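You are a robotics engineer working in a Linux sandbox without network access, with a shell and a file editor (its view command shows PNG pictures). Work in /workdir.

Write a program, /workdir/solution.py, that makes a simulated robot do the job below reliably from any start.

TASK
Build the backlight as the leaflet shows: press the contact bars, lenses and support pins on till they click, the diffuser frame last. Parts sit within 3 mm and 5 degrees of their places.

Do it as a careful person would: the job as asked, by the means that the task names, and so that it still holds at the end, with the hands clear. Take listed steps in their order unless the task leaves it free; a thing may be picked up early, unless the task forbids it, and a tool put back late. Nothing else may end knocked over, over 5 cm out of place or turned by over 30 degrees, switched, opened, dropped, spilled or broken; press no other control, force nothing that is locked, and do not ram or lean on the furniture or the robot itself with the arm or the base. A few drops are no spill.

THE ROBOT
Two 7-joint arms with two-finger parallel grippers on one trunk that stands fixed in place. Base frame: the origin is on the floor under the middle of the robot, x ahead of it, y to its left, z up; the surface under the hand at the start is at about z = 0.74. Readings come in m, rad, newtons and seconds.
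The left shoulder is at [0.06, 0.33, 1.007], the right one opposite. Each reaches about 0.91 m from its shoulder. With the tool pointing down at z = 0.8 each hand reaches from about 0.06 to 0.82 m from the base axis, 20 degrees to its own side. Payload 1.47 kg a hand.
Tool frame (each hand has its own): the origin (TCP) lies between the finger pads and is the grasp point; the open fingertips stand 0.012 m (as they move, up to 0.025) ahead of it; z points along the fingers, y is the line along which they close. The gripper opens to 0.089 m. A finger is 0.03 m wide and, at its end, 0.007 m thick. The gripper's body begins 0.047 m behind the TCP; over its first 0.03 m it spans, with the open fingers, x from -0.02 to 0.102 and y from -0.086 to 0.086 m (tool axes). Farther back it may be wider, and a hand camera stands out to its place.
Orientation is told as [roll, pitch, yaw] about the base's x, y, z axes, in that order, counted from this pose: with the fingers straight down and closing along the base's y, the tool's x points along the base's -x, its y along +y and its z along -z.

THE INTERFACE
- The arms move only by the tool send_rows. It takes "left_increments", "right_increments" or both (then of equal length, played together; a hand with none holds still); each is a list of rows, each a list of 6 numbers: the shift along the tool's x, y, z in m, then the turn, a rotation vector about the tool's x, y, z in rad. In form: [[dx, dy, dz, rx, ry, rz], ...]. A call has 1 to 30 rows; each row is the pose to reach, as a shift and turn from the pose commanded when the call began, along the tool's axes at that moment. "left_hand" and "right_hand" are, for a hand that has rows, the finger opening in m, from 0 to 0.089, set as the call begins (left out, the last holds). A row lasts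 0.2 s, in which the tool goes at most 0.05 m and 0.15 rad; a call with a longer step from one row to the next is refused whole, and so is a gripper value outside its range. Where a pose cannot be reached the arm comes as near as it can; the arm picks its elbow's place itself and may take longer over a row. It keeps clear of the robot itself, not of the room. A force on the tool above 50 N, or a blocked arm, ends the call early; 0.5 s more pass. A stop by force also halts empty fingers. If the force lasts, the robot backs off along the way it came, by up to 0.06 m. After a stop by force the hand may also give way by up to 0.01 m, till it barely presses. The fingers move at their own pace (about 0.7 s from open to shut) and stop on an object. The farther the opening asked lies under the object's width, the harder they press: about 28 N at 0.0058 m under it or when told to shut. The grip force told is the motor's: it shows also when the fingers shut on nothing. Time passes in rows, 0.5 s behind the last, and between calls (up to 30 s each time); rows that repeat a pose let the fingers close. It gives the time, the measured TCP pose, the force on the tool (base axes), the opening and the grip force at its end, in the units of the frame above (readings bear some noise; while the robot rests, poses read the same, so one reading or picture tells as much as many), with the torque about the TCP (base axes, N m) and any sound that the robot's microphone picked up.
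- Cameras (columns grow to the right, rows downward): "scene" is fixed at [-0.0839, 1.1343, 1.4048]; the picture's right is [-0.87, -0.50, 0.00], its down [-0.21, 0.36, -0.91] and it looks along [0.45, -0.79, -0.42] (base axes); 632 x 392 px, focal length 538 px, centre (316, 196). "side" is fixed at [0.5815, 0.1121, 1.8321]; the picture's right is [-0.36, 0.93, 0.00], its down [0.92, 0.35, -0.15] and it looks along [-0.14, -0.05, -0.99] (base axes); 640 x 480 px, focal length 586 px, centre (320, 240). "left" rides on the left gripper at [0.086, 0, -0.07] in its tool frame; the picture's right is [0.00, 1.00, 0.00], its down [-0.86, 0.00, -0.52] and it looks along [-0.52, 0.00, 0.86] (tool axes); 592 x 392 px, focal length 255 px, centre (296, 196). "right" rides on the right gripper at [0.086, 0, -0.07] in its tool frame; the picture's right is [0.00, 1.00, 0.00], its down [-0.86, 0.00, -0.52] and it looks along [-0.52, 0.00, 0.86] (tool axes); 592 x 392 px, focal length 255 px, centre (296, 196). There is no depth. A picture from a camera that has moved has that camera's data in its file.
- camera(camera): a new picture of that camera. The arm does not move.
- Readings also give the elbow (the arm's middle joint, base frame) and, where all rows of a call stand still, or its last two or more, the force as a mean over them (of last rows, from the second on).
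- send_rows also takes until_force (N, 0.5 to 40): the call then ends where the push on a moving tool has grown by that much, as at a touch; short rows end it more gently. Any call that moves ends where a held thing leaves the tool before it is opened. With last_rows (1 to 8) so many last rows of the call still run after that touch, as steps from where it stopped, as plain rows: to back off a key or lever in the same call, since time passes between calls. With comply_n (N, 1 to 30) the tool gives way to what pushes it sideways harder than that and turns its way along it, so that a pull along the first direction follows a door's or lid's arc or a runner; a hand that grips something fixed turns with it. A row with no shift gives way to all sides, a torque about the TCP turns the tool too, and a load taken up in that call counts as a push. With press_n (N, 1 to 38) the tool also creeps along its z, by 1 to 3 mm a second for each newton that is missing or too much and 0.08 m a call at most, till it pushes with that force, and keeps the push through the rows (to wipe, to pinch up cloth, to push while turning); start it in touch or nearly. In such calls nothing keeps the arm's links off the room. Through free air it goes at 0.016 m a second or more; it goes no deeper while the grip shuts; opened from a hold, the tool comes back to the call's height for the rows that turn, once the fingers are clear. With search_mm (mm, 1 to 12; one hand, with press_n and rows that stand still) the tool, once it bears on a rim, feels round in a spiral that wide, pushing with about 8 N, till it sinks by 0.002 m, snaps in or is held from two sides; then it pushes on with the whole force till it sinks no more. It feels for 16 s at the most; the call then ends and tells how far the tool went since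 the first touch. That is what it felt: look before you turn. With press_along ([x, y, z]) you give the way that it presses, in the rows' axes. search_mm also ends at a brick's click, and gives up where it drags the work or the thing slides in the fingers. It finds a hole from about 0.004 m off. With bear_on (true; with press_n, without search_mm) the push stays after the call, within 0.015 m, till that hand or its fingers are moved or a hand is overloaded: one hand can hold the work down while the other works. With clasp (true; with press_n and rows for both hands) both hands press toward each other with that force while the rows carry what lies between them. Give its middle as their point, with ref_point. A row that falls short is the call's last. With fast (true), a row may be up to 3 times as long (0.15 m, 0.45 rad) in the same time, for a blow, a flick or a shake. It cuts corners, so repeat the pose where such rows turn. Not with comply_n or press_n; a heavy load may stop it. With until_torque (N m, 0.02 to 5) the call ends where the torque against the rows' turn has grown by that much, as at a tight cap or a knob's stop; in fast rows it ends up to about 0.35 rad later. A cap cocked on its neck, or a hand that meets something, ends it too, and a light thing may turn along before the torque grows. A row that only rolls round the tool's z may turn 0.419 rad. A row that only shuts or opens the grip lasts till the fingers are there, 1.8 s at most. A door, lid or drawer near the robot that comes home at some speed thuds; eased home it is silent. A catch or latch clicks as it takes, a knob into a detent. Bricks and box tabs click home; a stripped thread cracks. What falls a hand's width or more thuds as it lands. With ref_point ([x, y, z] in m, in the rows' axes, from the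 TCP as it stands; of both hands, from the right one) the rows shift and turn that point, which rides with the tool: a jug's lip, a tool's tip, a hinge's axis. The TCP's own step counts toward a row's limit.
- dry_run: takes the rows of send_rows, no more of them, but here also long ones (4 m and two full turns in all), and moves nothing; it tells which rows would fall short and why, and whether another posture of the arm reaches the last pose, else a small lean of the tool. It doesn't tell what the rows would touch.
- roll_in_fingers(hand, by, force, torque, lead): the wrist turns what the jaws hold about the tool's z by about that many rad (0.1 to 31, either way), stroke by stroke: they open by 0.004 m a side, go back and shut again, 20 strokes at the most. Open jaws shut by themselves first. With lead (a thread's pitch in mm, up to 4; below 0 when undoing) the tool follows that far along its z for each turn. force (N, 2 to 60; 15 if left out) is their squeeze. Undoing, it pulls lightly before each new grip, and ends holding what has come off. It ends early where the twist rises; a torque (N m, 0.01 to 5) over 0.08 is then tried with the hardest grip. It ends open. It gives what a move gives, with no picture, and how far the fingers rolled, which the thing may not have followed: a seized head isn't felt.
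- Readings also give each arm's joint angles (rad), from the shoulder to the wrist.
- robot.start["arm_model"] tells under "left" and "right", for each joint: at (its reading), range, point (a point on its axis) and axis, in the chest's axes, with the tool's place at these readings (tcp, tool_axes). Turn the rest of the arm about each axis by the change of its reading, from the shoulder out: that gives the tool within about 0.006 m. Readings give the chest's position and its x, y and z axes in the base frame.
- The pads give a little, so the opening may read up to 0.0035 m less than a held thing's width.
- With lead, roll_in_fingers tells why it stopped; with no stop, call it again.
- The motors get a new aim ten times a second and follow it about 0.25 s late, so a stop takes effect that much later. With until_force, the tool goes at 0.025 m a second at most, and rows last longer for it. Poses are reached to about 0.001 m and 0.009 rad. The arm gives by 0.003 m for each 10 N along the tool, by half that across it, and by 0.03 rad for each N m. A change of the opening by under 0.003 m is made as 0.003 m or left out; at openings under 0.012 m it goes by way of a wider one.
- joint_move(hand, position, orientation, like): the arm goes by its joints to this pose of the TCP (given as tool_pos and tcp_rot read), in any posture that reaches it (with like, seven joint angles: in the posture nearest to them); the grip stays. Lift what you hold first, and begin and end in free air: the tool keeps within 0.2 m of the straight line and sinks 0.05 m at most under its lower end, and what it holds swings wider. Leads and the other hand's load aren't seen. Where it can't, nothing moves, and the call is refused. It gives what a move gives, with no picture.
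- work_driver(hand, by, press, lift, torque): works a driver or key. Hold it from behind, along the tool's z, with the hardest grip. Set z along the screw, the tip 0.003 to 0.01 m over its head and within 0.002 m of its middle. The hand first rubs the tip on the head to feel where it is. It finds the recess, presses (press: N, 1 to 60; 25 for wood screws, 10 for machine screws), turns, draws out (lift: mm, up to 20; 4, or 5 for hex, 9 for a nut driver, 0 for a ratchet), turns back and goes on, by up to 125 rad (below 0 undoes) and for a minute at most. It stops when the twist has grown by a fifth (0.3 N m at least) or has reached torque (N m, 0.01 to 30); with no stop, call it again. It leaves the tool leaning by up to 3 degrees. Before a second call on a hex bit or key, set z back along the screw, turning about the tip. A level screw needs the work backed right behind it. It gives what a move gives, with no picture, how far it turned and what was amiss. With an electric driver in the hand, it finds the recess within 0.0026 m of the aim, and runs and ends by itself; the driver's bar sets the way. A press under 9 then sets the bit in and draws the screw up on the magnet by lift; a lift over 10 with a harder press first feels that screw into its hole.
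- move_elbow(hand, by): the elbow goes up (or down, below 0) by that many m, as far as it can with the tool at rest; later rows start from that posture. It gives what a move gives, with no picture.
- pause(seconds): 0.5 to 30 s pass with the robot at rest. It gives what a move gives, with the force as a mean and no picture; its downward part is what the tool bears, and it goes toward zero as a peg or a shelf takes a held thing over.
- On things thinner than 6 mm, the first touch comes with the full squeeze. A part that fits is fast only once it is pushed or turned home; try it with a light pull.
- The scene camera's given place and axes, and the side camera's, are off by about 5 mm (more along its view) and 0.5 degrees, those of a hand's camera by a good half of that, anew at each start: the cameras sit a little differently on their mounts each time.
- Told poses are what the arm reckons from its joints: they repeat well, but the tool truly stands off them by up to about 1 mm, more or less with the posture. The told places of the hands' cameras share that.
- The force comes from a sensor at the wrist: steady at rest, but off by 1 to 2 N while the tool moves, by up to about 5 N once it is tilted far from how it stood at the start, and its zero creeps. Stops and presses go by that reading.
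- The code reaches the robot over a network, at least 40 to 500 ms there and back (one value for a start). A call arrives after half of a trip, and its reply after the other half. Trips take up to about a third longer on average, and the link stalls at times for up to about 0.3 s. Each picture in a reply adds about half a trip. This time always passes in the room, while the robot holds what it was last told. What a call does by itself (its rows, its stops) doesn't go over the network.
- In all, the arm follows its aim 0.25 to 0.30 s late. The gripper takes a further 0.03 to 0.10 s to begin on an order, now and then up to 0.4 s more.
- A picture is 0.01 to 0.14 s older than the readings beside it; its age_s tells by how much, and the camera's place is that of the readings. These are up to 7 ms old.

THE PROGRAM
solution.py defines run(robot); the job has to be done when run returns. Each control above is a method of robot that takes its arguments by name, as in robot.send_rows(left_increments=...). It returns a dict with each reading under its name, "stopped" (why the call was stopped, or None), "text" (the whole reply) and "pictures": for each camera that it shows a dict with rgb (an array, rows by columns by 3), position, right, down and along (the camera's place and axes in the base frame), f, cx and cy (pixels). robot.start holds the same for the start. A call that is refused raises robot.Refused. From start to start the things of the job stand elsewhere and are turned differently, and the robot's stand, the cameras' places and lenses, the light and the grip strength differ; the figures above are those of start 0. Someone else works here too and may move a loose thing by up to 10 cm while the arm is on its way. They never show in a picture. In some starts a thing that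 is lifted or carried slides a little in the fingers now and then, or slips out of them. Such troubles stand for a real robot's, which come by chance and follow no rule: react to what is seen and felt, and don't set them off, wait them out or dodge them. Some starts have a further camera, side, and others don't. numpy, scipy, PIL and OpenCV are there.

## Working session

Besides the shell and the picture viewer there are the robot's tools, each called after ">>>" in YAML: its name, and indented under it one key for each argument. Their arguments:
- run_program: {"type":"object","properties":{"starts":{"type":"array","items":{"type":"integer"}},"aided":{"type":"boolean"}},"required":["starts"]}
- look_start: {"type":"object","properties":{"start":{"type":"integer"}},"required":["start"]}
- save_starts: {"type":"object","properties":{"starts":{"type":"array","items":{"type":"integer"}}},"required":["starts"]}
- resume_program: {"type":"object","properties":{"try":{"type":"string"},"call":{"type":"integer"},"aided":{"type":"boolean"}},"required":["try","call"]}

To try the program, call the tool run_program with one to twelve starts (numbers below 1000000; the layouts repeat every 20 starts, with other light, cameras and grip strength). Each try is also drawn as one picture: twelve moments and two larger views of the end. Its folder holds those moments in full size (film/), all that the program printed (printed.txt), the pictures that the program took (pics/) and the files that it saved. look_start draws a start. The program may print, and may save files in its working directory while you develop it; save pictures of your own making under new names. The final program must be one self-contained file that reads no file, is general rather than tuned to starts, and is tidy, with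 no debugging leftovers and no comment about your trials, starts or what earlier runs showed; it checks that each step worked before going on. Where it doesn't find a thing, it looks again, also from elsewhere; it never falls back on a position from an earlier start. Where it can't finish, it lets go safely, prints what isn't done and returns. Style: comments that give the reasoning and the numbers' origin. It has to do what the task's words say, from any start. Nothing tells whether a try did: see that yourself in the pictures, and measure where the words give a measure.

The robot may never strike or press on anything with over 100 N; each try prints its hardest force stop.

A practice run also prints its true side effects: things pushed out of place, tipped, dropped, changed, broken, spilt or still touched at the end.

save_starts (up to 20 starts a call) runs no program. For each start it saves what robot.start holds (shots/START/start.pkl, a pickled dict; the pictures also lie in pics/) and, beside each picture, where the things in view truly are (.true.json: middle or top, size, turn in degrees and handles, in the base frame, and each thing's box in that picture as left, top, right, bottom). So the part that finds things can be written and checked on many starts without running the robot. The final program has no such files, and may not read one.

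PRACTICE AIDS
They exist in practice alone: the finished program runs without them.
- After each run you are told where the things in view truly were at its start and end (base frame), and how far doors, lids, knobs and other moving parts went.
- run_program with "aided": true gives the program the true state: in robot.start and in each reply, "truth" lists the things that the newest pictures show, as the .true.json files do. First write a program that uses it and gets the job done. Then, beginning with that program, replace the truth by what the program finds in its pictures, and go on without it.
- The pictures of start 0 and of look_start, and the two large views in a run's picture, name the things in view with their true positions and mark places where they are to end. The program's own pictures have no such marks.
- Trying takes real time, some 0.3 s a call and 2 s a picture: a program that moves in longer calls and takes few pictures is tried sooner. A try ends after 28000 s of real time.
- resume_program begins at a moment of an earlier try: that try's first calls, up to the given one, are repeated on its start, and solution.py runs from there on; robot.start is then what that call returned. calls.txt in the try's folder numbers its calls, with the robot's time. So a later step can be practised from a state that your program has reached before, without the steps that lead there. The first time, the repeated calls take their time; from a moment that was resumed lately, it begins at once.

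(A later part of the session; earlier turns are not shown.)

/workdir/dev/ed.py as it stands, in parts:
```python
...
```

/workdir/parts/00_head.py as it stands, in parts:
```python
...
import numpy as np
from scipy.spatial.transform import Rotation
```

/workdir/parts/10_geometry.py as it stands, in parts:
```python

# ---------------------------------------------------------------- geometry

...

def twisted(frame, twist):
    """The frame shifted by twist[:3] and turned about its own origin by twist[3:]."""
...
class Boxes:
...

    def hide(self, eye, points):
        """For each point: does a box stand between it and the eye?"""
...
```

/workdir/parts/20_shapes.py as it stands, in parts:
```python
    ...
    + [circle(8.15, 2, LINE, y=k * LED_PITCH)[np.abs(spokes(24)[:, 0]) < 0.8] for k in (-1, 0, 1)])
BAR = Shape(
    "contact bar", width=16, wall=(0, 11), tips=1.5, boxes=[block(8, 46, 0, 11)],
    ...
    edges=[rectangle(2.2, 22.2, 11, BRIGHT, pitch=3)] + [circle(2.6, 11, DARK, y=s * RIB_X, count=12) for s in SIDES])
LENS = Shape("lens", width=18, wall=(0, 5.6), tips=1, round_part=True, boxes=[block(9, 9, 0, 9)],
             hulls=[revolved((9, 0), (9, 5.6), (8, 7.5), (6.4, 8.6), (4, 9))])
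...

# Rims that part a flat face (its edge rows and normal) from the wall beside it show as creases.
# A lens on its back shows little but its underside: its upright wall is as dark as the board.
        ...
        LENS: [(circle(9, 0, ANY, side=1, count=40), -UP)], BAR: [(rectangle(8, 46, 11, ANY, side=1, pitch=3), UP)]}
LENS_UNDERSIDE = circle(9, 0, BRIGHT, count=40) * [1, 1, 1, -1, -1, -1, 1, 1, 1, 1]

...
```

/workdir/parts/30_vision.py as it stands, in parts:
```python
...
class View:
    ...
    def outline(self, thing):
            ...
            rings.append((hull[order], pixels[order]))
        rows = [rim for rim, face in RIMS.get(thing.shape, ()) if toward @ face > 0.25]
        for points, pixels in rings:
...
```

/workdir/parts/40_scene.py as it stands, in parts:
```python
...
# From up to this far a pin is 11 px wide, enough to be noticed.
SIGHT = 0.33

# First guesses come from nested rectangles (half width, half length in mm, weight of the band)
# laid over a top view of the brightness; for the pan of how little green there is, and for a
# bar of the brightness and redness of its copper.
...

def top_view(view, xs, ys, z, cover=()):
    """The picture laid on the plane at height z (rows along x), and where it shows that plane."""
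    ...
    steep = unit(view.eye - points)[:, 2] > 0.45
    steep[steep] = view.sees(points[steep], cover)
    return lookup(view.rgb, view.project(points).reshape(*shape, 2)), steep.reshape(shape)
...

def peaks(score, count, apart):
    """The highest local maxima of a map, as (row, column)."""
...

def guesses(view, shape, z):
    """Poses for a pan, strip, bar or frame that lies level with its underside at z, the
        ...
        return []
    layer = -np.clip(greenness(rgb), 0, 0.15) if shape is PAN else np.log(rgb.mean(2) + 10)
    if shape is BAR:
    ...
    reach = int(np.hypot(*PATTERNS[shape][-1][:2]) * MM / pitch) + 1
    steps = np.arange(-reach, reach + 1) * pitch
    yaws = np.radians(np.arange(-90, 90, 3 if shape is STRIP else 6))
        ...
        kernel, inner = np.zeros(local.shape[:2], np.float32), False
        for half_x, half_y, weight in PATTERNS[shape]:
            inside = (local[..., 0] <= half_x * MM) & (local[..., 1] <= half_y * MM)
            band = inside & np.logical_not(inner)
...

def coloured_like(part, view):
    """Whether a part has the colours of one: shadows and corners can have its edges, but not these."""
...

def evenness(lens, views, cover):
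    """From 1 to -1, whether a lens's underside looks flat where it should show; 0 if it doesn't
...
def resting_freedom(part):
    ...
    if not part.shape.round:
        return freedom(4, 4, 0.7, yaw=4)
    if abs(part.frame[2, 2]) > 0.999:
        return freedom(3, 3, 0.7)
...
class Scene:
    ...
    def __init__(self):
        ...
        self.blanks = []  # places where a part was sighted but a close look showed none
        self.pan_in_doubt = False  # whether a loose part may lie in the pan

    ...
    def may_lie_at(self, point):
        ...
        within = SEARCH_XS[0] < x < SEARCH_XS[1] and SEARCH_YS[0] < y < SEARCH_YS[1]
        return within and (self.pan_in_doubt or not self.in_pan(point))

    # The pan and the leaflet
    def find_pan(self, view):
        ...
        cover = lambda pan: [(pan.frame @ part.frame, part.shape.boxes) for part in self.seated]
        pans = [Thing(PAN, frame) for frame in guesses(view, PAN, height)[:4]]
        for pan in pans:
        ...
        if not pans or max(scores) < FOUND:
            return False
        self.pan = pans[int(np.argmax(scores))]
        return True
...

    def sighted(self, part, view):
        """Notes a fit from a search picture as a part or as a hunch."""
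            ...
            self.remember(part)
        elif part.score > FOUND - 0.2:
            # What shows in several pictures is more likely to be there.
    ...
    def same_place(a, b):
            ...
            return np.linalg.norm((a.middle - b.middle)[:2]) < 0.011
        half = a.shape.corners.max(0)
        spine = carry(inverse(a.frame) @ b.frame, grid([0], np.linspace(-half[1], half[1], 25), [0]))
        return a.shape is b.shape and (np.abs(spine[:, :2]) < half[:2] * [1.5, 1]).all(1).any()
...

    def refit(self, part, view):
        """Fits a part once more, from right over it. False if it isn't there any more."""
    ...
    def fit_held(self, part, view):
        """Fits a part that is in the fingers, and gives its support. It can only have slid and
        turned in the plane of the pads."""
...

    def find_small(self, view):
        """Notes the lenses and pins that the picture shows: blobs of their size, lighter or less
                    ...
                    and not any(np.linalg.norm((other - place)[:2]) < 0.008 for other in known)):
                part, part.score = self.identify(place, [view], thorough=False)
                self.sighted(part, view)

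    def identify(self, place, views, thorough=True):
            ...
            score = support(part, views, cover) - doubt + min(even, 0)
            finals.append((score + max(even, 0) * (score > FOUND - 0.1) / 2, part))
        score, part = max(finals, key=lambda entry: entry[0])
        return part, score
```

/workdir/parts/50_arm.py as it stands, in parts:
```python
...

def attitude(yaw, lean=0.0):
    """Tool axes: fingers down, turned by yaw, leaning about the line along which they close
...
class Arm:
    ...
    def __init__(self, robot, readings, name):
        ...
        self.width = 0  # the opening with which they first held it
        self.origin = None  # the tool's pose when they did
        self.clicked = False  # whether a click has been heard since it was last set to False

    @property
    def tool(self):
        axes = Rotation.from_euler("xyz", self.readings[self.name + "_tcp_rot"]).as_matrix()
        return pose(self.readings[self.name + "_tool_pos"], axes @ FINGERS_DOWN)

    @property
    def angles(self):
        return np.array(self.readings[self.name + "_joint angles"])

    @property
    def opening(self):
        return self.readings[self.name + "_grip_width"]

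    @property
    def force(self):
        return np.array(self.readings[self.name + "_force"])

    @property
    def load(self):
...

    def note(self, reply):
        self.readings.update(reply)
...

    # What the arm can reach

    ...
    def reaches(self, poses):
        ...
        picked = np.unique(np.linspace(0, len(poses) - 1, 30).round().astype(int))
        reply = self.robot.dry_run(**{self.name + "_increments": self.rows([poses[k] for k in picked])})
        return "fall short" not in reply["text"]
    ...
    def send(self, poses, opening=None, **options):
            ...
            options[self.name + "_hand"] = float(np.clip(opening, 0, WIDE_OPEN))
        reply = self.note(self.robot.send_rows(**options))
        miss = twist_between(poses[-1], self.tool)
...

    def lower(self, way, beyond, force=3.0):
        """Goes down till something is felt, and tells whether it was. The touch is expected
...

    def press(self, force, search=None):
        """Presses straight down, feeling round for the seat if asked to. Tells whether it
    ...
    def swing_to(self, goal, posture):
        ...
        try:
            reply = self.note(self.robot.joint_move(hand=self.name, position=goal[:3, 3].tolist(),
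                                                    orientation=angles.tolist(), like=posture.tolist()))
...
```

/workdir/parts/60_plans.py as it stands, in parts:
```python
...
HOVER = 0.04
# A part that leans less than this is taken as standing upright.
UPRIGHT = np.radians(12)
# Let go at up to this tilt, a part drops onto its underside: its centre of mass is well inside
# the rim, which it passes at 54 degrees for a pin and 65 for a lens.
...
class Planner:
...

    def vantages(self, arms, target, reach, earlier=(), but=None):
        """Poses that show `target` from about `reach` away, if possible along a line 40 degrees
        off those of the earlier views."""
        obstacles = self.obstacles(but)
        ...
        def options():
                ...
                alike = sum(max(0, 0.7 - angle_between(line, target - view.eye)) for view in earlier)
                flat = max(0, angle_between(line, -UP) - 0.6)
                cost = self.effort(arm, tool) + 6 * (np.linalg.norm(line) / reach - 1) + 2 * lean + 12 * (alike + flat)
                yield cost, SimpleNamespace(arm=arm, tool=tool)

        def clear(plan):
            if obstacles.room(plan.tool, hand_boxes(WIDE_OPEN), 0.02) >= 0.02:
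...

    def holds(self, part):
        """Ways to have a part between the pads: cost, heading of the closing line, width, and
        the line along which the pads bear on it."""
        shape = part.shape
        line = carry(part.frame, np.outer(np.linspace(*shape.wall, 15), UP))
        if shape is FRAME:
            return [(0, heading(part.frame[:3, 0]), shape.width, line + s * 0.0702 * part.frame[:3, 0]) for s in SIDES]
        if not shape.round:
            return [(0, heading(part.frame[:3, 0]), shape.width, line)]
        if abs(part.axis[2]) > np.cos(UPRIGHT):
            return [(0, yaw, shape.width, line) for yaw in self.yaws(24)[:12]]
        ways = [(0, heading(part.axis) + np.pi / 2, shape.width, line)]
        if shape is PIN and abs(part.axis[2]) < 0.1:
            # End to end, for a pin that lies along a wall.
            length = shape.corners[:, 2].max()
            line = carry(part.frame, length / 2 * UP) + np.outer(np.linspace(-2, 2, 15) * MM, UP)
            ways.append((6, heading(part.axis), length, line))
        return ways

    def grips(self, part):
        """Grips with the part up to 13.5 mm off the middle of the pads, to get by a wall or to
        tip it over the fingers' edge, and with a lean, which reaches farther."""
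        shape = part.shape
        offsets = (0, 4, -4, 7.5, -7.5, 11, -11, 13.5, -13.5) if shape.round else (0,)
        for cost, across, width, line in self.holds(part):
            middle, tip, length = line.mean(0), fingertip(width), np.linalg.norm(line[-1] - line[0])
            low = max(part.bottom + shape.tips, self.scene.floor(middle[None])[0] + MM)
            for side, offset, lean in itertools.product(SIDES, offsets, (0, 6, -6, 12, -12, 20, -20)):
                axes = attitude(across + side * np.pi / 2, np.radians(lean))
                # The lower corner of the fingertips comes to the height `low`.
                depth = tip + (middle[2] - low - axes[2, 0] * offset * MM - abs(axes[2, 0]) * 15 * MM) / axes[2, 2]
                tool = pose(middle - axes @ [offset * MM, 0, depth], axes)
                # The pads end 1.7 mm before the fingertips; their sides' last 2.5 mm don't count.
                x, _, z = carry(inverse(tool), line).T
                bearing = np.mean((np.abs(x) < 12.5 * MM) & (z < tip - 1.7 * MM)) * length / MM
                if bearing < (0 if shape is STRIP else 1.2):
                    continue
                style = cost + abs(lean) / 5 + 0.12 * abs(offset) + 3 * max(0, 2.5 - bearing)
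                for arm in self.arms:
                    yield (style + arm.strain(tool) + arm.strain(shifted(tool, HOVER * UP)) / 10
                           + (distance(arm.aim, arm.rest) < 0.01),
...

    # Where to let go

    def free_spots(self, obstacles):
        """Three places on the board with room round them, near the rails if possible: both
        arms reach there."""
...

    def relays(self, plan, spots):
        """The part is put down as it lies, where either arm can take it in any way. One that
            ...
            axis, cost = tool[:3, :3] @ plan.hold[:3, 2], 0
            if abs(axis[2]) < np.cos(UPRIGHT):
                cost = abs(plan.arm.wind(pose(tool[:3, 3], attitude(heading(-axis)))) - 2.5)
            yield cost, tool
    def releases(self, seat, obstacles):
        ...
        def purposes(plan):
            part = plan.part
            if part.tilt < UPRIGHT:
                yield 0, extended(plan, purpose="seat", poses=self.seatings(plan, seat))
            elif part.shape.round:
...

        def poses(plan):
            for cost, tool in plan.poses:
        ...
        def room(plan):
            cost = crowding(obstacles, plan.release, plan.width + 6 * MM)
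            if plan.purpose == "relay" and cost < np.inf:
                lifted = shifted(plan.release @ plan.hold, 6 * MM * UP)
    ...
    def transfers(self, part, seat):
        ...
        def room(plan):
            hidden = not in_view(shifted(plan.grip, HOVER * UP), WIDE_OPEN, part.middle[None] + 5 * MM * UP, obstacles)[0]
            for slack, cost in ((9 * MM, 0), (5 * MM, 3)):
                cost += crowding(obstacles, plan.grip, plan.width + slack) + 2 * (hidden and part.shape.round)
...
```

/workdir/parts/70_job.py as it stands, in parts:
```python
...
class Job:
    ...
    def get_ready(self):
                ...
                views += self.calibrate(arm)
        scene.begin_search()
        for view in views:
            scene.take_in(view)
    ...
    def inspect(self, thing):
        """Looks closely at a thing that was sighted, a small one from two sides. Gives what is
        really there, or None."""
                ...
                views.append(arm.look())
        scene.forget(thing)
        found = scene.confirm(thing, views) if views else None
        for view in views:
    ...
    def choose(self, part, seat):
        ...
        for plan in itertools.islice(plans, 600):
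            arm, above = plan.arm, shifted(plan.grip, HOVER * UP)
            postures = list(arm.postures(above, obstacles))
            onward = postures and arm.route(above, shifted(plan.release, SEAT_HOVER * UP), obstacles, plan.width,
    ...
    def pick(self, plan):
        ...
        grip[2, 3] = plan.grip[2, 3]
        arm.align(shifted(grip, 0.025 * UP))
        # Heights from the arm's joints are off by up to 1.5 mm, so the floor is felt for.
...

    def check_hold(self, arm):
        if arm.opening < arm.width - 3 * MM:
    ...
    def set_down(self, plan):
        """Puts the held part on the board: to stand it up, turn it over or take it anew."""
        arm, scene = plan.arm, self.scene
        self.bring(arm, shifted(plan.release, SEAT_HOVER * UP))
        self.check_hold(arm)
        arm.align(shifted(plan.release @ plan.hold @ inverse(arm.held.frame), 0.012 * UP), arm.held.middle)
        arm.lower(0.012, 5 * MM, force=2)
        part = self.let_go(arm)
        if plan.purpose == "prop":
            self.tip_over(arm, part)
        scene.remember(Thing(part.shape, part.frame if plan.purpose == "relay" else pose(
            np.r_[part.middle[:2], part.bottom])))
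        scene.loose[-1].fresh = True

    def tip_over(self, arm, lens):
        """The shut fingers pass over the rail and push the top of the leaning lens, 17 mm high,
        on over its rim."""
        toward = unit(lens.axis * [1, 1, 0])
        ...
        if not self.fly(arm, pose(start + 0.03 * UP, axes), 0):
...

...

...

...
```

```bash
cd /workdir; cat > /tmp/e1.py <<'E'
exec(open('/workdir/dev/ed.py').read())
# ---- geometry
sub('geometry', '''def twisted(frame, twist):''', '''def pivot(point, vector):
    """The motion that turns everything about this point."""
    return pose(point, turn(vector)) @ pose(-point)


def twisted(frame, twist):''')
cut('geometry', '    def hide(self, eye, points):', None, '''    def _entries(self, starts, ends):
        """For each ray: the share of its length after which it enters a box; infinite if it doesn't."""
        start = self._local(starts)
        run = self._local(ends) - start
        run[np.abs(run) < 1e-9] = 1e-9
        low = (-self.halves[:, None] - start) / run
        high = (self.halves[:, None] - start) / run
        enter, leave = np.minimum(low, high).max(2), np.maximum(low, high).min(2)
        return np.where((enter < leave) & (leave > 0), enter, np.inf).min(0)

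    def hide(self, eye, points):
        """For each point: does a box stand between it and the eye?"""
        # The last 1.5 mm of a ray don't count, or a thing would hide its own edges.
        return self._entries(eye[None], points + 1.5 * MM * unit(eye - points)) < 1

    def tops(self, points):
        """Height of the highest box at each point's place."""
        feet = points * [1, 1, 0]
        return 2 * (1 - np.minimum(self._entries(feet + 2 * UP, feet), 1))
''')
# ---- shapes
cut('shapes', 'BAR = Shape(', 'LENS = Shape(', '''BAR = Shape("contact bar", width=16, wall=(0, 11), tips=1.5, boxes=[block(8, 46, 0, 11)],
            hulls=[corners_of(block(8, 46, 0, 11))])
''')
cut('shapes', '# Rims that part a flat face', 'LENS_UNDERSIDE =', '''# Edges that show while a flat face (given by its normal) is turned to the camera: the crease at
# its rim and, on a bar, the copper stripe and the holes.
FACES = {PIN: [(circle(7, 9, ANY, side=1, count=32), UP), (circle(7, 0, ANY, side=1, count=32), -UP)],
         LENS: [(circle(9, 0, ANY, side=1, count=40), -UP)],
         BAR: [(rectangle(8, 46, 11, ANY, side=1, pitch=3), UP), (rectangle(8, 46, 0, ANY, side=1, pitch=3), -UP),
               (rectangle(2.2, 22.2, 11, BRIGHT, pitch=3), UP)]
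         + [(circle(2.6, 11, DARK, y=s * RIB_X, count=12), UP) for s in SIDES]}
# A lens on its back shows little but its underside: its upright wall is as dark as the board.
''')
sub('vision', 'RIMS.get', 'FACES.get')
sub('shapes', '''    @property
    def solid(self):
        return self.frame, self.shape.boxes
''', '''    @property
    def upper(self):
        """Normal of a long part's upper face. A bar can rest on any of its four long faces."""
        side = self.frame[:3, 0]
        return max([self.axis, side, -self.axis, -side][:4 if self.shape is BAR else 1], key=lambda face: face[2])

    @property
    def solid(self):
        return self.frame, self.shape.boxes

    def spine(self, short=0):
        """Points along a long part's middle line, up to `short` from its ends."""
        return self.middle + np.outer(np.linspace(-1, 1, 31), self.frame[:3, 1]) * (self.shape.corners[:, 1].max() - short)

    def turned(self, vector):
        """A copy that is turned about its middle."""
        return Thing(self.shape, pivot(self.middle, vector) @ self.frame)
''')
sub('head', 'from scipy.spatial.transform', 'from scipy.spatial import ConvexHull\nfrom scipy.spatial.transform')

# ---- scene
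cut('scene', '# First guesses come from', 'def top_view', '''# First guesses come from patterns laid over a top view. A pattern has weights for brightness,
# yellowness and greenness, and nested rectangles (half width and half length in mm, weight of
# the band). A second pattern is for a part that has fallen: it looks for the LEDs of a strip in
# the white pan, and for the plain grey body of a bar on its side.
PATTERNS = {PAN: [((0, 0, -1), [(66, 116, 1), (76, 126, 0), (90, 140, -1)])],
            STRIP: [((1, 0, 0), [(8, 94, 1), (10, 96, 0), (16, 102, -1)]),
                    ((0, 1, 0), [(2.5, 51, 1), (4, 54, 0), (9, 72, -1)])],
            BAR: [((1, 2, 0), [(2.5, 22, 1), (3.5, 24, 0), (7.5, 45, -1)]),
                  ((-1, 0, -5), [(6, 45, 1), (9, 48, 0), (14, 53, -1)])],
            FRAME: [((1, 0, 0), [(58, 108, 1), (66, 116, 0), (74, 124, -1)])]}


''')
sub('scene', '''def top_view(view, xs, ys, z, cover=()):''', '''def top_view(view, xs, ys, z):''')
sub('scene', '''view.sees(points[steep], cover)''', '''view.sees(points[steep])''')
sub('scene', '''def peaks(score''', '''def yellowness(rgb):
    """0.5 and more on copper and on an LED, about 0 on what is white or grey."""
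    return np.log((rgb[..., 0] + 10) / (rgb[..., 2] + 10))


def peaks(score''')
sub('scene', 'def guesses(view, shape, z):', 'def guesses(view, shape, z, pattern):')
cut('scene', '    layer = -np.clip(greenness(rgb), 0, 0.15) if', '    steps = np.arange(-reach, reach + 1)', '''    weights, rectangles = pattern
    layer = np.dstack([np.log(rgb.mean(2) + 10), np.maximum(yellowness(rgb), 0), np.clip(greenness(rgb), 0, 0.15)]) @ weights
    layer = np.where(valid, layer, np.median(layer[valid])).astype(np.float32)
    reach = int(np.hypot(*rectangles[-1][:2]) * MM / pitch) + 1
''')
sub('scene', 'in PATTERNS[shape]:\n            inside', 'in rectangles:\n            inside')
sub('scene', 'guesses(view, PAN, height)[:4]', 'guesses(view, PAN, height, PATTERNS[PAN][0])[:4]')
cut('scene', 'def coloured_like', 'def evenness', '''def coloured_like(part, view, cover=()):
    """Whether a part has the colours of one: shadows and corners can have its edges, but not
    these. None for a plain grey bar whose copper would be out of sight."""
    def colour(points):
        points = points[view.sees(points, cover)]
        return np.median(view.colours(points), 0) + 5 if len(points) >= 2 else np.full(3, np.nan)

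    def patch(xs, ys, z):
        return colour(carry(part.frame, grid(xs, ys, [z]) * MM))

    along = np.linspace(-1, 1, 9)
    if part.shape.round:
        # Lenses and pins are about twice as light as the board or the table round them.
        top = view.colours(part.middle + (np.vstack([1.5 * spokes(8), 4 * spokes(12)]) + 3 * UP) * MM).mean(1)
        return bool(np.median(top) > 1.25 * np.percentile(view.colours(part.middle + 15 * MM * spokes(24)).mean(1), 80))
    if part.shape is STRIP:
        leds = patch([0], [-LED_PITCH, 0, LED_PITCH], 3.5)
        return bool(yellowness(leds) > yellowness(patch([-6, 6], 24 * along, 2)) + 0.15)
    if part.shape is FRAME:
        return bool(patch(50 * along, 100 * along, DIFFUSER_TOP).mean() > 2 * patch([-70, 70], 110 * along, 22).mean())
    stripe, body = patch([0], 18 * along, 11), patch([-5.5, 5.5], 40 * along, 11)
    if unit(view.eye - part.middle) @ part.axis > 0.25 and not np.isnan(stripe[0]):
        # A highlight bleaches the copper.
        return bool(stripe[0] > 1.3 * body[0] and (yellowness(stripe) > yellowness(body) + 0.2 or stripe[0] > 240))
    body = colour(part.spine(0.028) + 6 * MM * part.upper)
    return None if greenness(body) < 0.08 and yellowness(body) < 0.35 else False


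''')
sub('scene', '''        return freedom(4, 4, 0.7, yaw=4)
''', '''        return freedom(4, 4, 0.7, yaw=4) if part.upper[2] > 0.9999 else freedom(4, 4, 2, 3, 3, 4)
''')
sub('scene', "self.pan_in_doubt = False  # whether a loose part may lie in the pan",
    "self.astray = False  # whether a part has fallen or is missing: it may lie anywhere, and anyhow")
sub('scene', '''        return within and (self.pan_in_doubt or not self.in_pan(point))
''', '''        return within and (self.astray or not self.in_pan(point))

    def is_loose(self, part):
        """False for a fit that has caught a seated part, or a boss or rail."""
        return Boxes(self.fixed()).gaps(part.middle[None] + 2 * MM * UP)[0] > 0 and not any(
            self.same_place(part, other) and abs(part.middle[2] - other.middle[2]) < 5 * MM
            for other in map(self.placed, self.seated))
''')
cut('scene', '    def sighted(self, part, view):', '        elif part.score > FOUND - 0.2:', '''    def sighted(self, part, coloured):
        """Notes a fit from a search picture as a part or as a hunch."""
        part.score -= 0.15 * (coloured is False)
        rivals = [other for other in self.loose if self.same_place(part, other)]
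        if (any(other.seen or other.score > part.score for other in rivals) or not self.is_loose(part)
                or any(np.linalg.norm((place - part.middle)[:2]) < 0.008 for place in self.blanks)):
            return
        if part.score > FOUND and coloured and not self.in_pan(part.middle):
            self.remember(part)
''')
cut('scene', '        half = a.shape.corners.max(0)\n        spine', '    def refit(self', '''        near = 1.5 * a.shape.corners[:, 0].max()
        return a.shape is b.shape and np.linalg.norm((a.spine(near)[:, None] - b.spine(near))[..., :2], axis=2).min() < near

    @staticmethod
    def laid(part, ground, view):
        """A long part, moved along the line of sight and tilted till it rests on the ground (a
        function for its height): of the planes that touch the ground's high points under the
        part, it takes the one that is lowest under its middle."""
        part = part.turned(swing(part.upper, UP))
        across = np.cross(part.frame[:3, 1], UP)
        width, length, height = np.abs((carry(part.frame, part.shape.corners) - part.middle)
                                       @ np.column_stack([across, part.frame[:3, 1], UP])).max(0)
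        # Its place is unsure, so what lies under its outer 3 mm doesn't count.
        foot = grid(np.array([-1, 1]) * (width - 3 * MM), np.arange(3 * MM - length, length - 3 * MM, 2 * MM))
        foot = foot @ [across, part.frame[:3, 1]]
        for _ in range(2):
            points = np.column_stack([foot[:, :2], ground(part.middle + foot)])
            planes = ConvexHull(np.vstack([points, np.zeros(3)])).equations
            planes = np.vstack([planes[planes[:, 2] > 0.75], np.r_[UP, -points[:, 2].max()]])
            plane = planes[np.argmin(-planes[:, 3] / planes[:, 2])]
            line = view.eye - part.middle
            part.frame = shifted(part.frame, ((height - plane[3]) / plane[2] - part.middle[2]) * line / line[2])
        return part.turned(swing(UP, plane[:3]))

    def round_about(self, shape):
        """What a long part can lie on or behind."""
        return self.fixed() + [thing.solid for thing in self.loose if thing.shape is FRAME and shape is not FRAME]

    def identify_long(self, guess, views, span):
        """The strip, bar or frame within `span` of a guess, as it would rest there, and whether
        it has the colours of one."""
        cover, tries = [self.pan.solid], []
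        tumbled = guess.shape is BAR and (self.astray or guess.fresh or guess.tilt > UPRIGHT)
        for roll in np.radians([0, 90, 180, 270] if tumbled else [0]):
            for ground in (Boxes(self.round_about(guess.shape)).tops, self.floor):
                part = guess.turned(roll * guess.frame[:3, 1])
                for reach in (span, 3 * MM):
                    part = self.laid(part, ground, views[0])
                    part.score = settle(part, views, reach, resting_freedom(part), cover)
                verdicts = [coloured_like(part, view, cover) for view in views]
                tries.append((part, True if True in verdicts else False if False in verdicts else None))
                # Beside a wall it may have been put on top of it by mistake; else one try will do.
                if part.upper[2] > 0.9999:
                    break
        return max(tries, key=lambda entry: entry[0].score + {True: 0.15, None: 0, False: -0.15}[entry[1]])

    def find_long(self, view, shape):
        """Notes the strips, bars or frames that the picture shows."""
        height = self.pan.frame[2, 3] + (RAIL_TOP * MM if shape is STRIP else 0)
        for pattern in PATTERNS[shape][:1 + self.astray]:
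            parts = [Thing(shape, frame) for frame in guesses(view, shape, height, pattern)]
            parts = (part for part in parts
                     if self.may_lie_at(part.middle) and view.sees(part.spine(), self.round_about(shape)).mean() > 0.4)
            for guess in itertools.islice(parts, 5 if shape is BAR else 3):
                part, coloured = self.identify_long(guess, [view], 0.009)
                # A piece of it fits in more ways than one.
                part.score *= self.share_in_view(part, view, [self.pan.solid])
                self.sighted(part, coloured)

    def confirm(self, thing, views):
        """What close views show at the place where a thing was sighted; None if nothing."""
        part, coloured = (self.identify(thing.middle, views), True) if thing.shape.round else (
            self.identify_long(thing, views, 0.012))
        if self.astray and not part.shape.round:
            # It may rest in a way that the bench's boxes don't explain.
            free = Thing(part.shape, part.frame)
            free.score = settle(free, views, 6 * MM, freedom(4, 4, 4, 5, 5, 4), [self.pan.solid],
                                heights=np.arange(-12, 13, 2) * MM)
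            part = free if free.score > part.score + 0.05 else part
        if part.score < FOUND or coloured is False or not self.is_loose(part):
            self.blanks.append(thing.middle)
            return None
        part.seen, part.trouble = True, thing.trouble
        self.remember(part)
        return part

''')
cut('scene', '        """Fits a part that is in the fingers', '    def find_small', '''        """Fits a part that is in the fingers, and gives its support. It can only have turned and
        shifted in the plane of the pads, or slid down between them; the frame then sags too."""
        axes, shaded = view.tool[:3, :3], part.shape.round
        way = (freedom(2, 0.4, 0.5, axes=axes) if part.shape.round else
               freedom(2, 0.5, 1, 2, 1, 0.5, axes) if part.shape is FRAME else freedom(2, 0.4, 0.5, 0.5, 2, 0.5, axes))
        grasp = carry(view.tool, 0.02 * UP)
        sag = np.cross(UP, unit(part.middle - grasp)) * (part.shape is FRAME)
        tries = []
        for slid in (0, 2.5, 5, 7.5):
            again = Thing(part.shape, shifted(pivot(grasp, 0.01 * slid * sag) @ part.frame, -slid * MM * UP))
            fit([(again, way)], [view], shaded=shaded, reaches=(6, 4, 3, 2, 2))
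            tries.append((support(again, [view], shaded=shaded) - 0.12 * (slid > 0), again.frame))
        score, part.frame = max(tries, key=lambda entry: entry[0])
        return score

''')
sub('scene', '''                part, part.score = self.identify(place, [view], thorough=False)
                self.sighted(part, view)''', '''                part = self.identify(place, [view], thorough=False)
                self.sighted(part, coloured_like(part, view))''')
sub('scene', '''            finals.append((score + max(even, 0) * (score > FOUND - 0.1) / 2, part))
        score, part = max(finals, key=lambda entry: entry[0])
        return part, score''', '''            part.score = score + max(even, 0) * (score > FOUND - 0.1) / 2
            finals.append(part)
        return max(finals, key=lambda part: part.score)''')
sub('scene', '''SIGHT = 0.33
''', '''SIGHT = 0.33
# A part that leans less than this is taken as standing upright.
UPRIGHT = np.radians(12)
''')
sub('plans', '''# A part that leans less than this is taken as standing upright.
UPRIGHT = np.radians(12)
''', '')
E
python /tmp/e1.py; cat dev/t23.py
```

```text
exec(open('/workdir/dev/lab.py').read())
# bar guess recall + fit accuracy
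def data(shape,name):
    for r in sorted(glob.glob('/workdir/runs/01[56]_*')):
        M=mounts_of(r); V=recviews(r,M); S=Scene(); S.pan=Thing(PAN,M['pan'])
        for k in range(min(len(V),45)):
            if not V.items[k][3].get('truth') or V.items[k][2]<.08: continue
            Ts=[from_truth(t) for t in V.items[k][3]['truth'] if t['name']==name]
            Ts=[T for T in Ts if not S.in_pan(T.middle) and np.linalg.norm(carry(V.items[k][1],CAMERA[:3,3])-T.middle)<.45]
            if not Ts: continue
            v=V[k]; Ts=[T for T in Ts if S.share_in_view(T,v,[S.pan.solid])>.9]
            if Ts: yield r,S,v,Ts
if __name__=='__main__':
    out=[]
    for r,S,v,Ts in data(BAR,'contact bar'):
        B=Boxes(S.fixed()); gs=[g for g in guesses(v,BAR,S.pan.frame[2,3]) if S.may_lie_at(g[:3,3]) and B.gaps(g[None,:3,3]+.0095*UP)[0]>.004][:10]
        for T in Ts:
            d=[np.linalg.norm((g[:3,3]-T.frame[:3,3])[:2]) for g in gs]
            j=int(np.argmin(d)) if d and min(d)<.012 else 99
            P=Thing(BAR,gs[j] if j<99 else T.frame); cover=[S.pan.solid]
            settle(P,[v],.009,freedom(4,4,3,yaw=4),cover); s=settle(P,[v],.003,freedom(4,4,3,yaw=4),cover)
            dy=(np.degrees(heading(P.frame[:3,0])-heading(T.frame[:3,0]))+90)%180-90
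            out.append([np.linalg.norm(v.eye-T.middle),j,s,coloured_like(P,v),*((P.middle-T.middle)*1000),dy])
            if j>3 or s<.55 or not out[-1][3]: print(r[-7:],v.name,np.round(out[-1],2))
    o=np.array(out); print(len(o),'rank',[(o[:,1]<k).mean().round(2) for k in(2,3,4,6,10)])
    for lo,hi in((0,.23),(.23,.33),(.33,.5)):
        m=(o[:,0]>lo)&(o[:,0]<=hi); print(lo,m.sum(),'s',np.percentile(o[m,2],[0,10,50]),'col',o[m,3].mean().round(2),'rms',np.sqrt((o[m,4:]**2).mean(0)),'max',np.abs(o[m,4:]).max(0))
```

```bash
cd /workdir; cat > /tmp/e2.py <<'E'
exec(open('/workdir/dev/ed.py').read())
# ---- arm
cut('arm', '    def note(self, reply):', '    # What the arm can reach', '''    def call(self, control, **arguments):
        """Uses one of the robot's controls and notes what it replies."""
        try:
            reply = getattr(self.robot, control)(**arguments)
        except self.robot.Refused as refusal:
            raise Refusal(f"{control} was refused: {refusal}") from None
        self.readings.update(reply)
        self.clicked |= re.search(r"heard:.*(snap|click)", reply["text"]) is not None
        return reply

    def look(self):
        picture = self.call("camera", camera=self.name)["pictures"][self.name]
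        return View(picture, self.tool, self.mount, self.opening)

''')
sub('arm', '''def attitude(yaw''', '''class Refusal(Setback):
    """The robot has refused a call; nothing has moved."""


def attitude(yaw''')
sub('arm', '''self.robot.dry_run(**{self.name''', '''self.call("dry_run", **{self.name''')
sub('arm', '''self.note(self.robot.send_rows(**options))''', '''self.call("send_rows", **options)''')
cut('arm', '            reply = self.note(self.robot.joint_move', '            return False\n        self.aim = goal', '''            reply = self.call("joint_move", hand=self.name, position=goal[:3, 3].tolist(),
                              orientation=angles.tolist(), like=posture.tolist())
        except Refusal:
''')
cut('arm', '    def lower(self, way', '    def press(self', '''    def lower(self, way, beyond, force=3.0, down=-UP):
        """Goes down till something is felt, and tells whether it was. The touch is expected
        after `way`, and felt for that far `beyond`. The force reading may jump as the arm sets
        off, so an early stop counts only if it comes again at a slow pace."""
        expected = self.aim[:3, 3] + way * down
        while self.sink((expected - self.aim[:3, 3]) @ down, beyond, force, down):
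            if (expected - self.aim[:3, 3]) @ down < 5 * MM or self.sink(0, 3 * MM, force, down):
                return True
        return False

    def sink(self, way, beyond, force, down):
        """From 4 mm before the end of `way` on it goes at 5 mm a second, since a stop takes
        0.25 s and the arm is stiff (3 N a mm)."""
        start, quick = self.aim, max(way - 4 * MM, 0)
        drops = np.linspace(0, quick, int(quick / (4 * MM)) + 2)[1:] if quick else []
        drops = np.r_[drops, np.linspace(quick, way + beyond, int(max(way + beyond - quick, 0) / MM) + 2)[1:]]
        for part in np.array_split(drops, -(-len(drops) // 30)):
            if self.send([shifted(start, drop * down) for drop in part], until_force=force)["stopped"]:
                # The commanded pose now lies on the rows' line, as far along as the tool got.
                self.aim = shifted(start, (self.tool - start)[:3, 3] @ down * down)
                return True
        return False

''')
sub('arm', '''self.origin = None  # the tool's pose when they did''', '''self.origin = None  # the tool's pose when they did''')

# ---- plans
sub('plans', '''    def vantages(self, arms, target, reach, earlier=(), but=None):
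        """Poses that show `target` from about `reach` away, if possible along a line 40 degrees
        off those of the earlier views."""''', '''    def vantages(self, arms, target, reach, earlier=(), but=None, side=None):
        """Poses that show `target` from about `reach` away, if possible along a line 40 degrees
        off those of the earlier views, and so that faces with the normal +-`side` show."""''')
sub('plans', '''                flat = max(0, angle_between(line, -UP) - 0.6)
                cost = self.effort(arm, tool) + 6 * (np.linalg.norm(line) / reach - 1) + 2 * lean + 12 * (alike + flat)
''', '''                flat = max(0, angle_between(line, -UP) - 0.6)
                edge_on = 0 if side is None else max(0, 0.45 - abs(unit(line) @ side))
                cost = (self.effort(arm, tool) + 6 * (np.linalg.norm(line) / reach - 1) + 2 * lean
                        + 12 * (alike + flat + 2 * edge_on))
''')
cut('plans', '    def holds(self, part):', '    # Where to let go', '''    def holds(self, part):
        """Ways to have a part between the pads: the heading of the closing line, the part's width
        along it, the line along which the pads bear, how low the fingertips come, and whether
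        the hold is firm enough to do more than move the part aside."""
        shape = part.shape

        def hold(cost, across, width, line, tips, firm=True):
            low = max(part.bottom + tips, self.scene.floor(line[:1])[0] + (0 if shape is STRIP else MM))
            return SimpleNamespace(cost=cost, across=across, width=width, line=line, low=low, firm=firm)

        line = carry(part.frame, np.outer(np.linspace(*shape.wall, 15), UP))
        if not shape.round:
            across, width, tips = np.cross(part.frame[:3, 1], UP), shape.width, shape.tips
            if part.tilt > UPRIGHT:
                # A bar that is to be rolled over is taken by its top 6.5 mm.
                height = 2 * (part.middle[2] - part.bottom)
                line = part.middle + np.outer(np.linspace(-0.5, 0.5, 15) * height, UP)
                width, tips = np.ptp(carry(part.frame, shape.corners) @ across), height - 6.5 * MM
            # The frame is taken by the bezel of a long side. A bar is pressed home by its middle.
            for x, y in itertools.product((70.2, -70.2) if shape is FRAME else (0,), (0, 24, -24)):
                place = line + part.frame[:3, :3] @ [x, y, 0] * MM
                yield hold(abs(y) / 4, heading(across), width, place, tips, firm=shape is not BAR or y == 0)
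        elif abs(part.axis[2]) > np.cos(UPRIGHT):
            for yaw in self.yaws(24)[:12]:
                yield hold(0, yaw, shape.width, line, shape.tips)
        else:
            yield hold(0, heading(part.axis) + np.pi / 2, shape.width, line, shape.tips)
            # By a wall it has to be taken as it comes, at two points that friction can hold.
            corners = carry(part.frame, shape.corners)
            for yaw in self.yaws(24)[:12]:
                closing = turn(yaw * UP)[:, 0]
                reach = corners @ closing
                a, b = corners[reach < reach.min() + 0.3 * MM].mean(0), corners[reach > reach.max() - 0.3 * MM].mean(0)
                askew = angle_between(b - a, closing)
                if askew < 0.55:
                    yield hold(4 + 6 * askew, yaw, np.ptp(reach), np.array([a, b]), 0, firm=False)

    def grips(self, part):
        """Grips with the part up to 13.5 mm off the middle of the pads, to get by a wall or to
        tip it over the fingers' edge, and with a lean, which reaches farther. A long part that
        rests tilted is planned for as if it lay level, and the grips are tilted with it."""
        shape = part.shape
        tilt = pivot(part.middle, np.zeros(3) if shape.round else swing(UP, part.upper))
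        offsets = (0, 4, -4, 7.5, -7.5, 11, -11, 13.5, -13.5) if shape.round else (0,)
        for way in self.holds(Thing(shape, inverse(tilt) @ part.frame)):
            middle, tip = way.line.mean(0), fingertip(way.width)
            for side, offset, lean in itertools.product(SIDES, offsets, (0, 6, -6, 12, -12, 20, -20)):
                axes = attitude(way.across + side * np.pi / 2, np.radians(lean))
                # The lower corner of the fingertips comes to the height `low`.
                depth = tip + (middle[2] - way.low - axes[2, 0] * offset * MM - abs(axes[2, 0]) * 15 * MM) / axes[2, 2]
                tool = pose(middle - axes @ [offset * MM, 0, depth], axes)
                # The pads end 1.7 mm before the fingertips; their sides' last 2.5 mm don't count.
                x, _, z = carry(inverse(tool), way.line).T / MM
                inside = np.minimum(12.5 - np.abs(x), tip / MM - 1.7 - z)
                bearing = (1.2 + inside.min() if len(inside) == 2 else
                           np.mean(inside > 0) * np.linalg.norm(way.line[-1] - way.line[0]) / MM)
                if bearing < 1.2 and (shape is not STRIP or lean):
                    continue
                style = way.cost + abs(lean) / 5 + 0.12 * abs(offset) + 3 * max(0, 2.5 - bearing)
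                tool = tilt @ tool
                # The fingers come straight down, or as nearly so as keeps the part between them.
                down = unit(tool[2, 1] * tool[:3, 1] - UP)
                for arm in self.arms:
                    yield (style + arm.strain(tool) + arm.strain(shifted(tool, -HOVER * down)) / 10
                           + (distance(arm.aim, arm.rest) < 0.01),
                           SimpleNamespace(arm=arm, part=part, grip=tool, down=down, width=way.width, firm=way.firm,
                                           hold=inverse(tool) @ part.frame, lean=np.radians(lean),
                                           style=(arm.name, way.cost, offset, lean)))

''')
sub('plans', '''        """Three places on the board''', '''        """Four places on the board''')
sub('plans', '''    def relays(self, plan, spots):''', '''    def rollings(self, plan, spots):
        """A bar tips from its side onto its underside when rolled by 35 degrees, and from its back
        onto its side at 55. It is let go beyond that, as low as the hand's lower side allows."""
        hand = np.vstack([corners_of(one) for one in hand_boxes(plan.width + 7 * MM)])
        angle = np.radians(63 if plan.part.upper @ plan.part.axis < -0.5 else 47)
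        for spot, yaw, side in itertools.product(spots, self.yaws(8), SIDES):
            level = attitude(yaw, plan.lean)
            axes = turn(side * angle * level @ plan.hold[:3, 1]) @ level
            if axes[2] @ plan.hold[:3, 2] > level[2] @ plan.hold[:3, 2]:
                tool = self.over(plan, axes, spot)
                yield 0, shifted(tool, max(0, spot[2] + 3 * MM - carry(tool, hand)[:, 2].min()) * UP)

    def relays(self, plan, spots):''')
sub('plans', '''            if abs(axis[2]) < np.cos(UPRIGHT):
                cost = abs''', '''            if plan.part.shape.round and abs(axis[2]) < np.cos(UPRIGHT):
                cost = abs''')
cut('plans', '''            if part.tilt < UPRIGHT:
                yield 0, extended(plan, purpose="seat"''', '        def poses(plan):', '''            upright = part.tilt < UPRIGHT if part.shape.round else part.upper @ part.axis > 0.5
            if upright and plan.firm:
                yield 0, extended(plan, purpose="seat", poses=self.seatings(plan, seat))
            elif part.shape.round and plan.firm:
                yield 0, extended(plan, purpose="stand", poses=self.standings(plan, spots))
                if part.shape is LENS and part.tilt > np.pi - UPRIGHT:
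                    yield 0, extended(plan, purpose="prop", poses=self.proppings(plan))
            elif part.shape is BAR and not upright:
                yield 0, extended(plan, purpose="roll", poses=self.rollings(plan, spots))
            if part.shape not in (STRIP, FRAME):
                yield 14, extended(plan, purpose="relay", poses=self.relays(plan, spots))

''')
sub('plans', '''            cost = crowding(obstacles, plan.release, plan.width + 6 * MM)
            if plan.purpose == "relay" and cost < np.inf:''', '''            cost = crowding(obstacles, plan.release, plan.width + 6 * MM)
            if plan.purpose in ("relay", "roll") and cost < np.inf:''')
sub('plans', '''            hidden = not in_view(shifted(plan.grip, HOVER * UP), WIDE_OPEN, part.middle[None] + 5 * MM * UP, obstacles)[0]
''', '''            above = shifted(plan.grip, -HOVER * plan.down)
            hidden = not in_view(above, WIDE_OPEN, part.middle[None] + 5 * MM * UP, obstacles)[0]
''')

# ---- job
cut('job', '        """Looks closely at a thing that was sighted', '        scene.forget(thing)\n        found', '''        """Looks closely, from two sides, at a thing that was sighted. Gives what is really there,
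        or None."""
        scene, views = self.scene, []
        reach = 0.15 if thing.shape.round else 0.28 if thing.shape is FRAME else 0.19
        target = thing.middle + (0 if thing.shape.round else 8 * MM) * UP
        # The copper tells which way a bar on its side is turned.
        side = np.cross(thing.frame[:3, 1], UP) if thing.shape is BAR and (scene.astray or thing.fresh) else None
        for _ in range(2):
            arm = self.visit(self.planner.vantages(self.arms, target, reach, views, thing, side))
            if arm:
                views.append(arm.look())
''')
sub('job', '''            scene.begin_search()
            scene.pan_in_doubt = True''', '''            scene.begin_search()
            scene.astray = True''')
sub('job', '''plan.arm, shifted(plan.grip, HOVER * UP)
''', '''plan.arm, shifted(plan.grip, -HOVER * plan.down)
''')
cut('job', '        arm.align(shifted(grip, 0.025 * UP))', '    def check_hold', '''        arm.align(shifted(grip, -0.025 * plan.down))
        # Heights from the arm's joints are off by up to 1.5 mm, so a floor that is near is felt for.
        edges = np.array(SIDES) * (plan.opening / 2 + np.array([[0], [7 * MM]]))
        tips = carry(grip, grid(np.linspace(-15, 15, 7) * MM, edges.ravel(), [fingertip(plan.opening)]))
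        spare = (tips[:, 2] - Boxes(scene.solids(but=None if part.shape is FRAME else part)).tops(tips)).min()
        feel = spare < 2.6 * MM
        touched = arm.lower(0.025 + spare * feel, 3 * MM * feel, down=plan.down)
        error = arm.tool[2, 3] - (grip[2, 3] - spare * feel) if touched else 0
        if error > 2.8 * MM:
            arm.rise(HOVER)
            part.seen = False
            raise Setback(f"the fingers met something {error / MM:.0f} mm too soon")
        if feel and (spare > 0.3 * MM or not touched):
            arm.move(shifted(arm.aim, (spare + (0 if touched else 3 * MM)) * UP))
        arm.grip(0)
        scene.forget(part)
        if not plan.width - (2.5 if plan.firm else 4) * MM < arm.opening < plan.width + 1.5 * MM:
            closed = arm.opening
            arm.grip(plan.opening)
            arm.rise(HOVER)
            scene.remember(Thing(part.shape, part.frame))
            raise Setback(f"the fingers closed to {closed / MM:.1f} mm on the {part.shape.name}")
        # Closing has centred the part between the pads and squared it to them.
        moved = inverse(arm.tool) @ shifted(grip, error * feel * UP) @ plan.hold
        arm.held = Thing(part.shape, shifted(plan.hold, (moved[:3, 3] - plan.hold[:3, 3]) * [1, 0, 1]))
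        arm.width, arm.origin = arm.opening, arm.aim
        arm.rise(HOVER)

''')
cut('job', '        """Puts the held part on the board: to stand', '    def tip_over', '''        """Puts the held part on the board: to stand it up, turn it over or take it anew."""
        arm = plan.arm
        self.bring(arm, shifted(plan.release, SEAT_HOVER * UP))
        self.check_hold(arm)
        arm.align(shifted(plan.release @ plan.hold @ inverse(arm.held.frame), 0.012 * UP), arm.held.middle)
        arm.lower(0.012, 0 if plan.purpose == "roll" else 5 * MM, force=2)
        part = self.let_go(arm)
        if plan.purpose == "prop":
            part.frame = shifted(part.frame, self.tip_over(arm, part))
        part.fresh = True
        self.scene.remember(part)

''')
sub('job', '''        on over its rim."""''', '''        on over its rim. Gives how far that moves it."""''')
cut('job', '        if not self.fly(arm, pose(start + 0.03 * UP, axes), 0):', '    def aim_at', '''        if self.fly(arm, pose(start + 0.03 * UP, axes), 0):
            arm.move(pose(start, axes), step=0.012)
            arm.move(pose(start - 0.029 * toward + 2 * MM * UP, axes), step=0.012)
            arm.rise(HOVER)
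        return -0.016 * toward

''')
sub('job', 'self.scene.pan_in_doubt = True', 'self.scene.astray = True')
cut('job', '    def retrieve(self', '    def build(self', '''    def retrieve(self, shape, way):
        """Looks for a part that has fallen near these places: it mustn't stay in the pan unnoticed."""
        scene, known = self.scene, list(self.scene.loose)
        scene.astray, scene.hunches = True, []
        for place in way:
            scene.doubt(place)

        def near(things):
            return [thing for thing in things
                    if thing not in known and np.linalg.norm((way - thing.middle)[:, :2], axis=1).min() < 0.15]

        for turn_number in range(14):
            things = near(scene.candidates(shape)) or near(scene.leads(shape))
            # A strong hunch is worth a close look at once, a weak one when the rest has been seen.
            unsure = not things or things[0].score < FOUND + 0.1
            if unsure and (turn_number < 2 or (scene.worth > 1).sum() > 30) and self.look_over(way.mean(0)):
                continue
            part = self.inspect(things[0]) if things else None
            if part and part.shape is shape:
                part.fresh = True
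            if not things or (part and part.shape is shape):
                return

    def recover(self):
        """After a setback: a part that is still held is put back, and one that is lost is
        looked for. The arm stops late, so that may lie anywhere along the way it came."""
        for arm in self.arms:
            if arm.held and arm.opening < arm.width - 3 * MM:
                shape, way = arm.held.shape, np.linspace(carry(arm.origin, arm.held.middle), arm.load.middle, 5)
                arm.held = None
                arm.rise(0.03)
                self.retrieve(shape, way)
            elif arm.held:
                self.put_back(arm)

''')
sub('job', '''                if seat in self.scene.seated:
                    break''', '''                if seat in self.scene.seated:
                    self.scene.astray = False
                    break''')
E
python /tmp/e2.py; grep -n "pan_in_doubt\|\.note(\|plan\.low\|grounded" parts/*.py dev/*.py | cut -c1-150
cat > dev/t31.py <<'E'
exec(open('/workdir/dev/lab.py').read())
def desc(T): return f"{T.shape.name.split()[-1]} {(T.middle*1000).round(1)} tilt{np.degrees(T.tilt):.0f} up{np.degrees(angle_between(T.upper,UP)):.1f} s{T.score:.2f} ax{T.axis.round(1)}"
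def scene_of(r,n):
    M=mounts_of(r); S=Scene(); S.pan=Thing(PAN,M['pan']); S.seated=SEATS[:n]; S.begin_search()
    m=re.search(r'leaflet (\[.*?\])',open(rundir(r)+'/log.txt').read()); t=np.array(eval(m[1])); S.leaflet=Thing(LEAFLET,S.pan.frame@pose(t[:3]*MM,turn(np.radians(t[3:]))))
    return S,recviews(r,M)
if __name__=='__main__':
  for r,n,ks,sh in (('020_start115',3,(25,26,34,36,40,47,49),BAR),('020_start119',12,(78,79,80,81),FRAME)):
    for k in ks:
        S,V=scene_of(r,n); S.astray=True; t0=time.time(); v=V[k-1]; S.find_long(v,FRAME); sh is BAR and S.find_long(v,BAR)
        print(r,k,f'{time.time()-t0:.1f}s','LOOSE',[desc(t) for t in S.loose if t.shape is sh],'HUNCH',[desc(t) for t in S.leads(sh)[:2]])
    t=(S.candidates(sh) or S.leads(sh))[0]; p=S.confirm(t,[V[ks[-2]-1],V[ks[-1]-1]]); print('confirm',p and desc(p))
  S,V=scene_of('020_start112',12)
  for k in (105,109):
    v=V[k-1]; P=Thing(FRAME,v.tool@pose(np.array([-.3,-70.2,37.2])*MM,turn(np.radians([127.3,-127.3,0])))); s=S.fit_held(P,v); print(k,s,desc(P),[t for t in v.truth if 'frame' in t['name']][0]['centre'])
E
python dev/t31.py
```

```text
dev/resume.py:12:    job.arms[0].note(robot.pause(seconds=0.5))
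dev/x1.py:8:        t0 = a.tool; c0 = a.look().told @ inverse(CAMERA); a.note(a.robot.pause(seconds=0.5)); t1 = a.tool; a.note(a.robot.pause(seconds=1
020_start115 25 2.2s LOOSE [] HUNCH ['bar [ 174.3 -336.6  747.5] tilt90 up0.0 s0.57 ax[-1. -0. -0.]', 'bar [183.  -38.  745.2] tilt180 up0.0 s0.53 ax[ 0.  0. -1.]']
020_start115 26 2.2s LOOSE [] HUNCH ['bar [329.2  94.5 757.5] tilt90 up0.0 s0.76 ax[ 0.1 -1.   0. ]', 'bar [217.  191.1 754.5] tilt155 up25.4 s0.72 ax[ 0.4 -0.  -0.9]']
020_start115 34 2.5s LOOSE [] HUNCH ['bar [180.9 383.6 745.2] tilt180 up0.0 s0.54 ax[ 0.  0. -1.]', 'bar [180.6 131.6 745.3] tilt180 up0.0 s0.51 ax[ 0. -0. -1.]']
020_start115 36 2.1s LOOSE [] HUNCH ['bar [180.7 264.4 745.2] tilt180 up0.0 s0.61 ax[ 0.  0. -1.]', 'bar [180.2 -28.  745.2] tilt180 up0.0 s0.51 ax[ 0.  0. -1.]']
020_start115 40 2.3s LOOSE ['bar [330.8  96.6 757.1] tilt90 up0.0 s0.62 ax[ 0.1 -1.   0. ]'] HUNCH ['bar [406.6 126.7 757.1] tilt90 up0.0 s0.55 ax[-0.  1. -0.]', 'bar [ 478.1 -119.8  762.5] tilt159 up21.3 s0.39 ax[-0.3  0.1 -0.9]']
020_start115 47 2.0s LOOSE ['bar [328.8  96.  757.2] tilt90 up0.0 s0.71 ax[ 0.1 -1.   0. ]'] HUNCH ['bar [460.9 126.1 757.7] tilt90 up0.0 s0.68 ax[ 0.  1. -0.]', 'bar [218.6  40.1 756.9] tilt28 up27.9 s0.65 ax[-0.5  0.   0.9]']
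020_start115 49 2.2s LOOSE [] HUNCH ['bar [ 387.2 -118.8  769.6] tilt90 up0.0 s0.64 ax[-0. -1.  0.]', 'bar [444.4 -85.1 766. ] tilt169 up10.9 s0.43 ax[ 0.2 -0.  -1. ]']
confirm None
020_start119 78 0.3s LOOSE ['frame [438.2 215.2 774.4] tilt8 up8.2 s0.57 ax[0.1 0.  1. ]'] HUNCH []
020_start119 79 0.3s LOOSE ['frame [433.  212.9 776.4] tilt4 up4.5 s0.62 ax[0.  0.1 1. ]'] HUNCH ['frame [255.2 185.8 754.2] tilt3 up3.2 s0.34 ax[-0.1  0.   1. ]']
020_start119 80 0.4s LOOSE ['frame [434.4 214.1 772.8] tilt4 up3.9 s0.61 ax[0.1 0.  1. ]'] HUNCH []
020_start119 81 0.3s LOOSE [] HUNCH ['frame [427.7  43.6 762.6] tilt1 up1.0 s0.37 ax[-0. -0.  1.]']
confirm None
105 0.7357686644167858 frame [521.1 -43.2 792.2] tilt3 up2.9 s0.00 ax[ 0. -0.  1.] [0.521, -0.042, 0.792]
109 0.9501085939875251 frame [521.6 -43.1 799.4] tilt0 up0.2 s0.00 ax[0. 0. 1.] [0.522, -0.043, 0.8]
```

```bash
cd /workdir; sed -i 's/job.arms\[0\].note(robot.pause(seconds=0.5))/job.arms[0].call("pause", seconds=0.5)/' dev/resume.py; cat > dev/t32.py <<'E'
exec(open('/workdir/dev/t31.py').read().split("if __name__")[0])
ims=[]
for r,n,ks,sh in (('020_start115',3,(25,26,47),BAR),('020_start119',12,(79,),FRAME)):
    for k in ks:
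        S,V=scene_of(r,n); S.astray=True; v=V[k-1]; S.find_long(v,FRAME); sh is BAR and S.find_long(v,BAR)
        ims.append(overlay(v,S.loose+S.leads(sh)[:3],[S.pan.solid],sc=1.3))
save(ims,2)
E
python dev/t32.py
```

```text
(no output)
```

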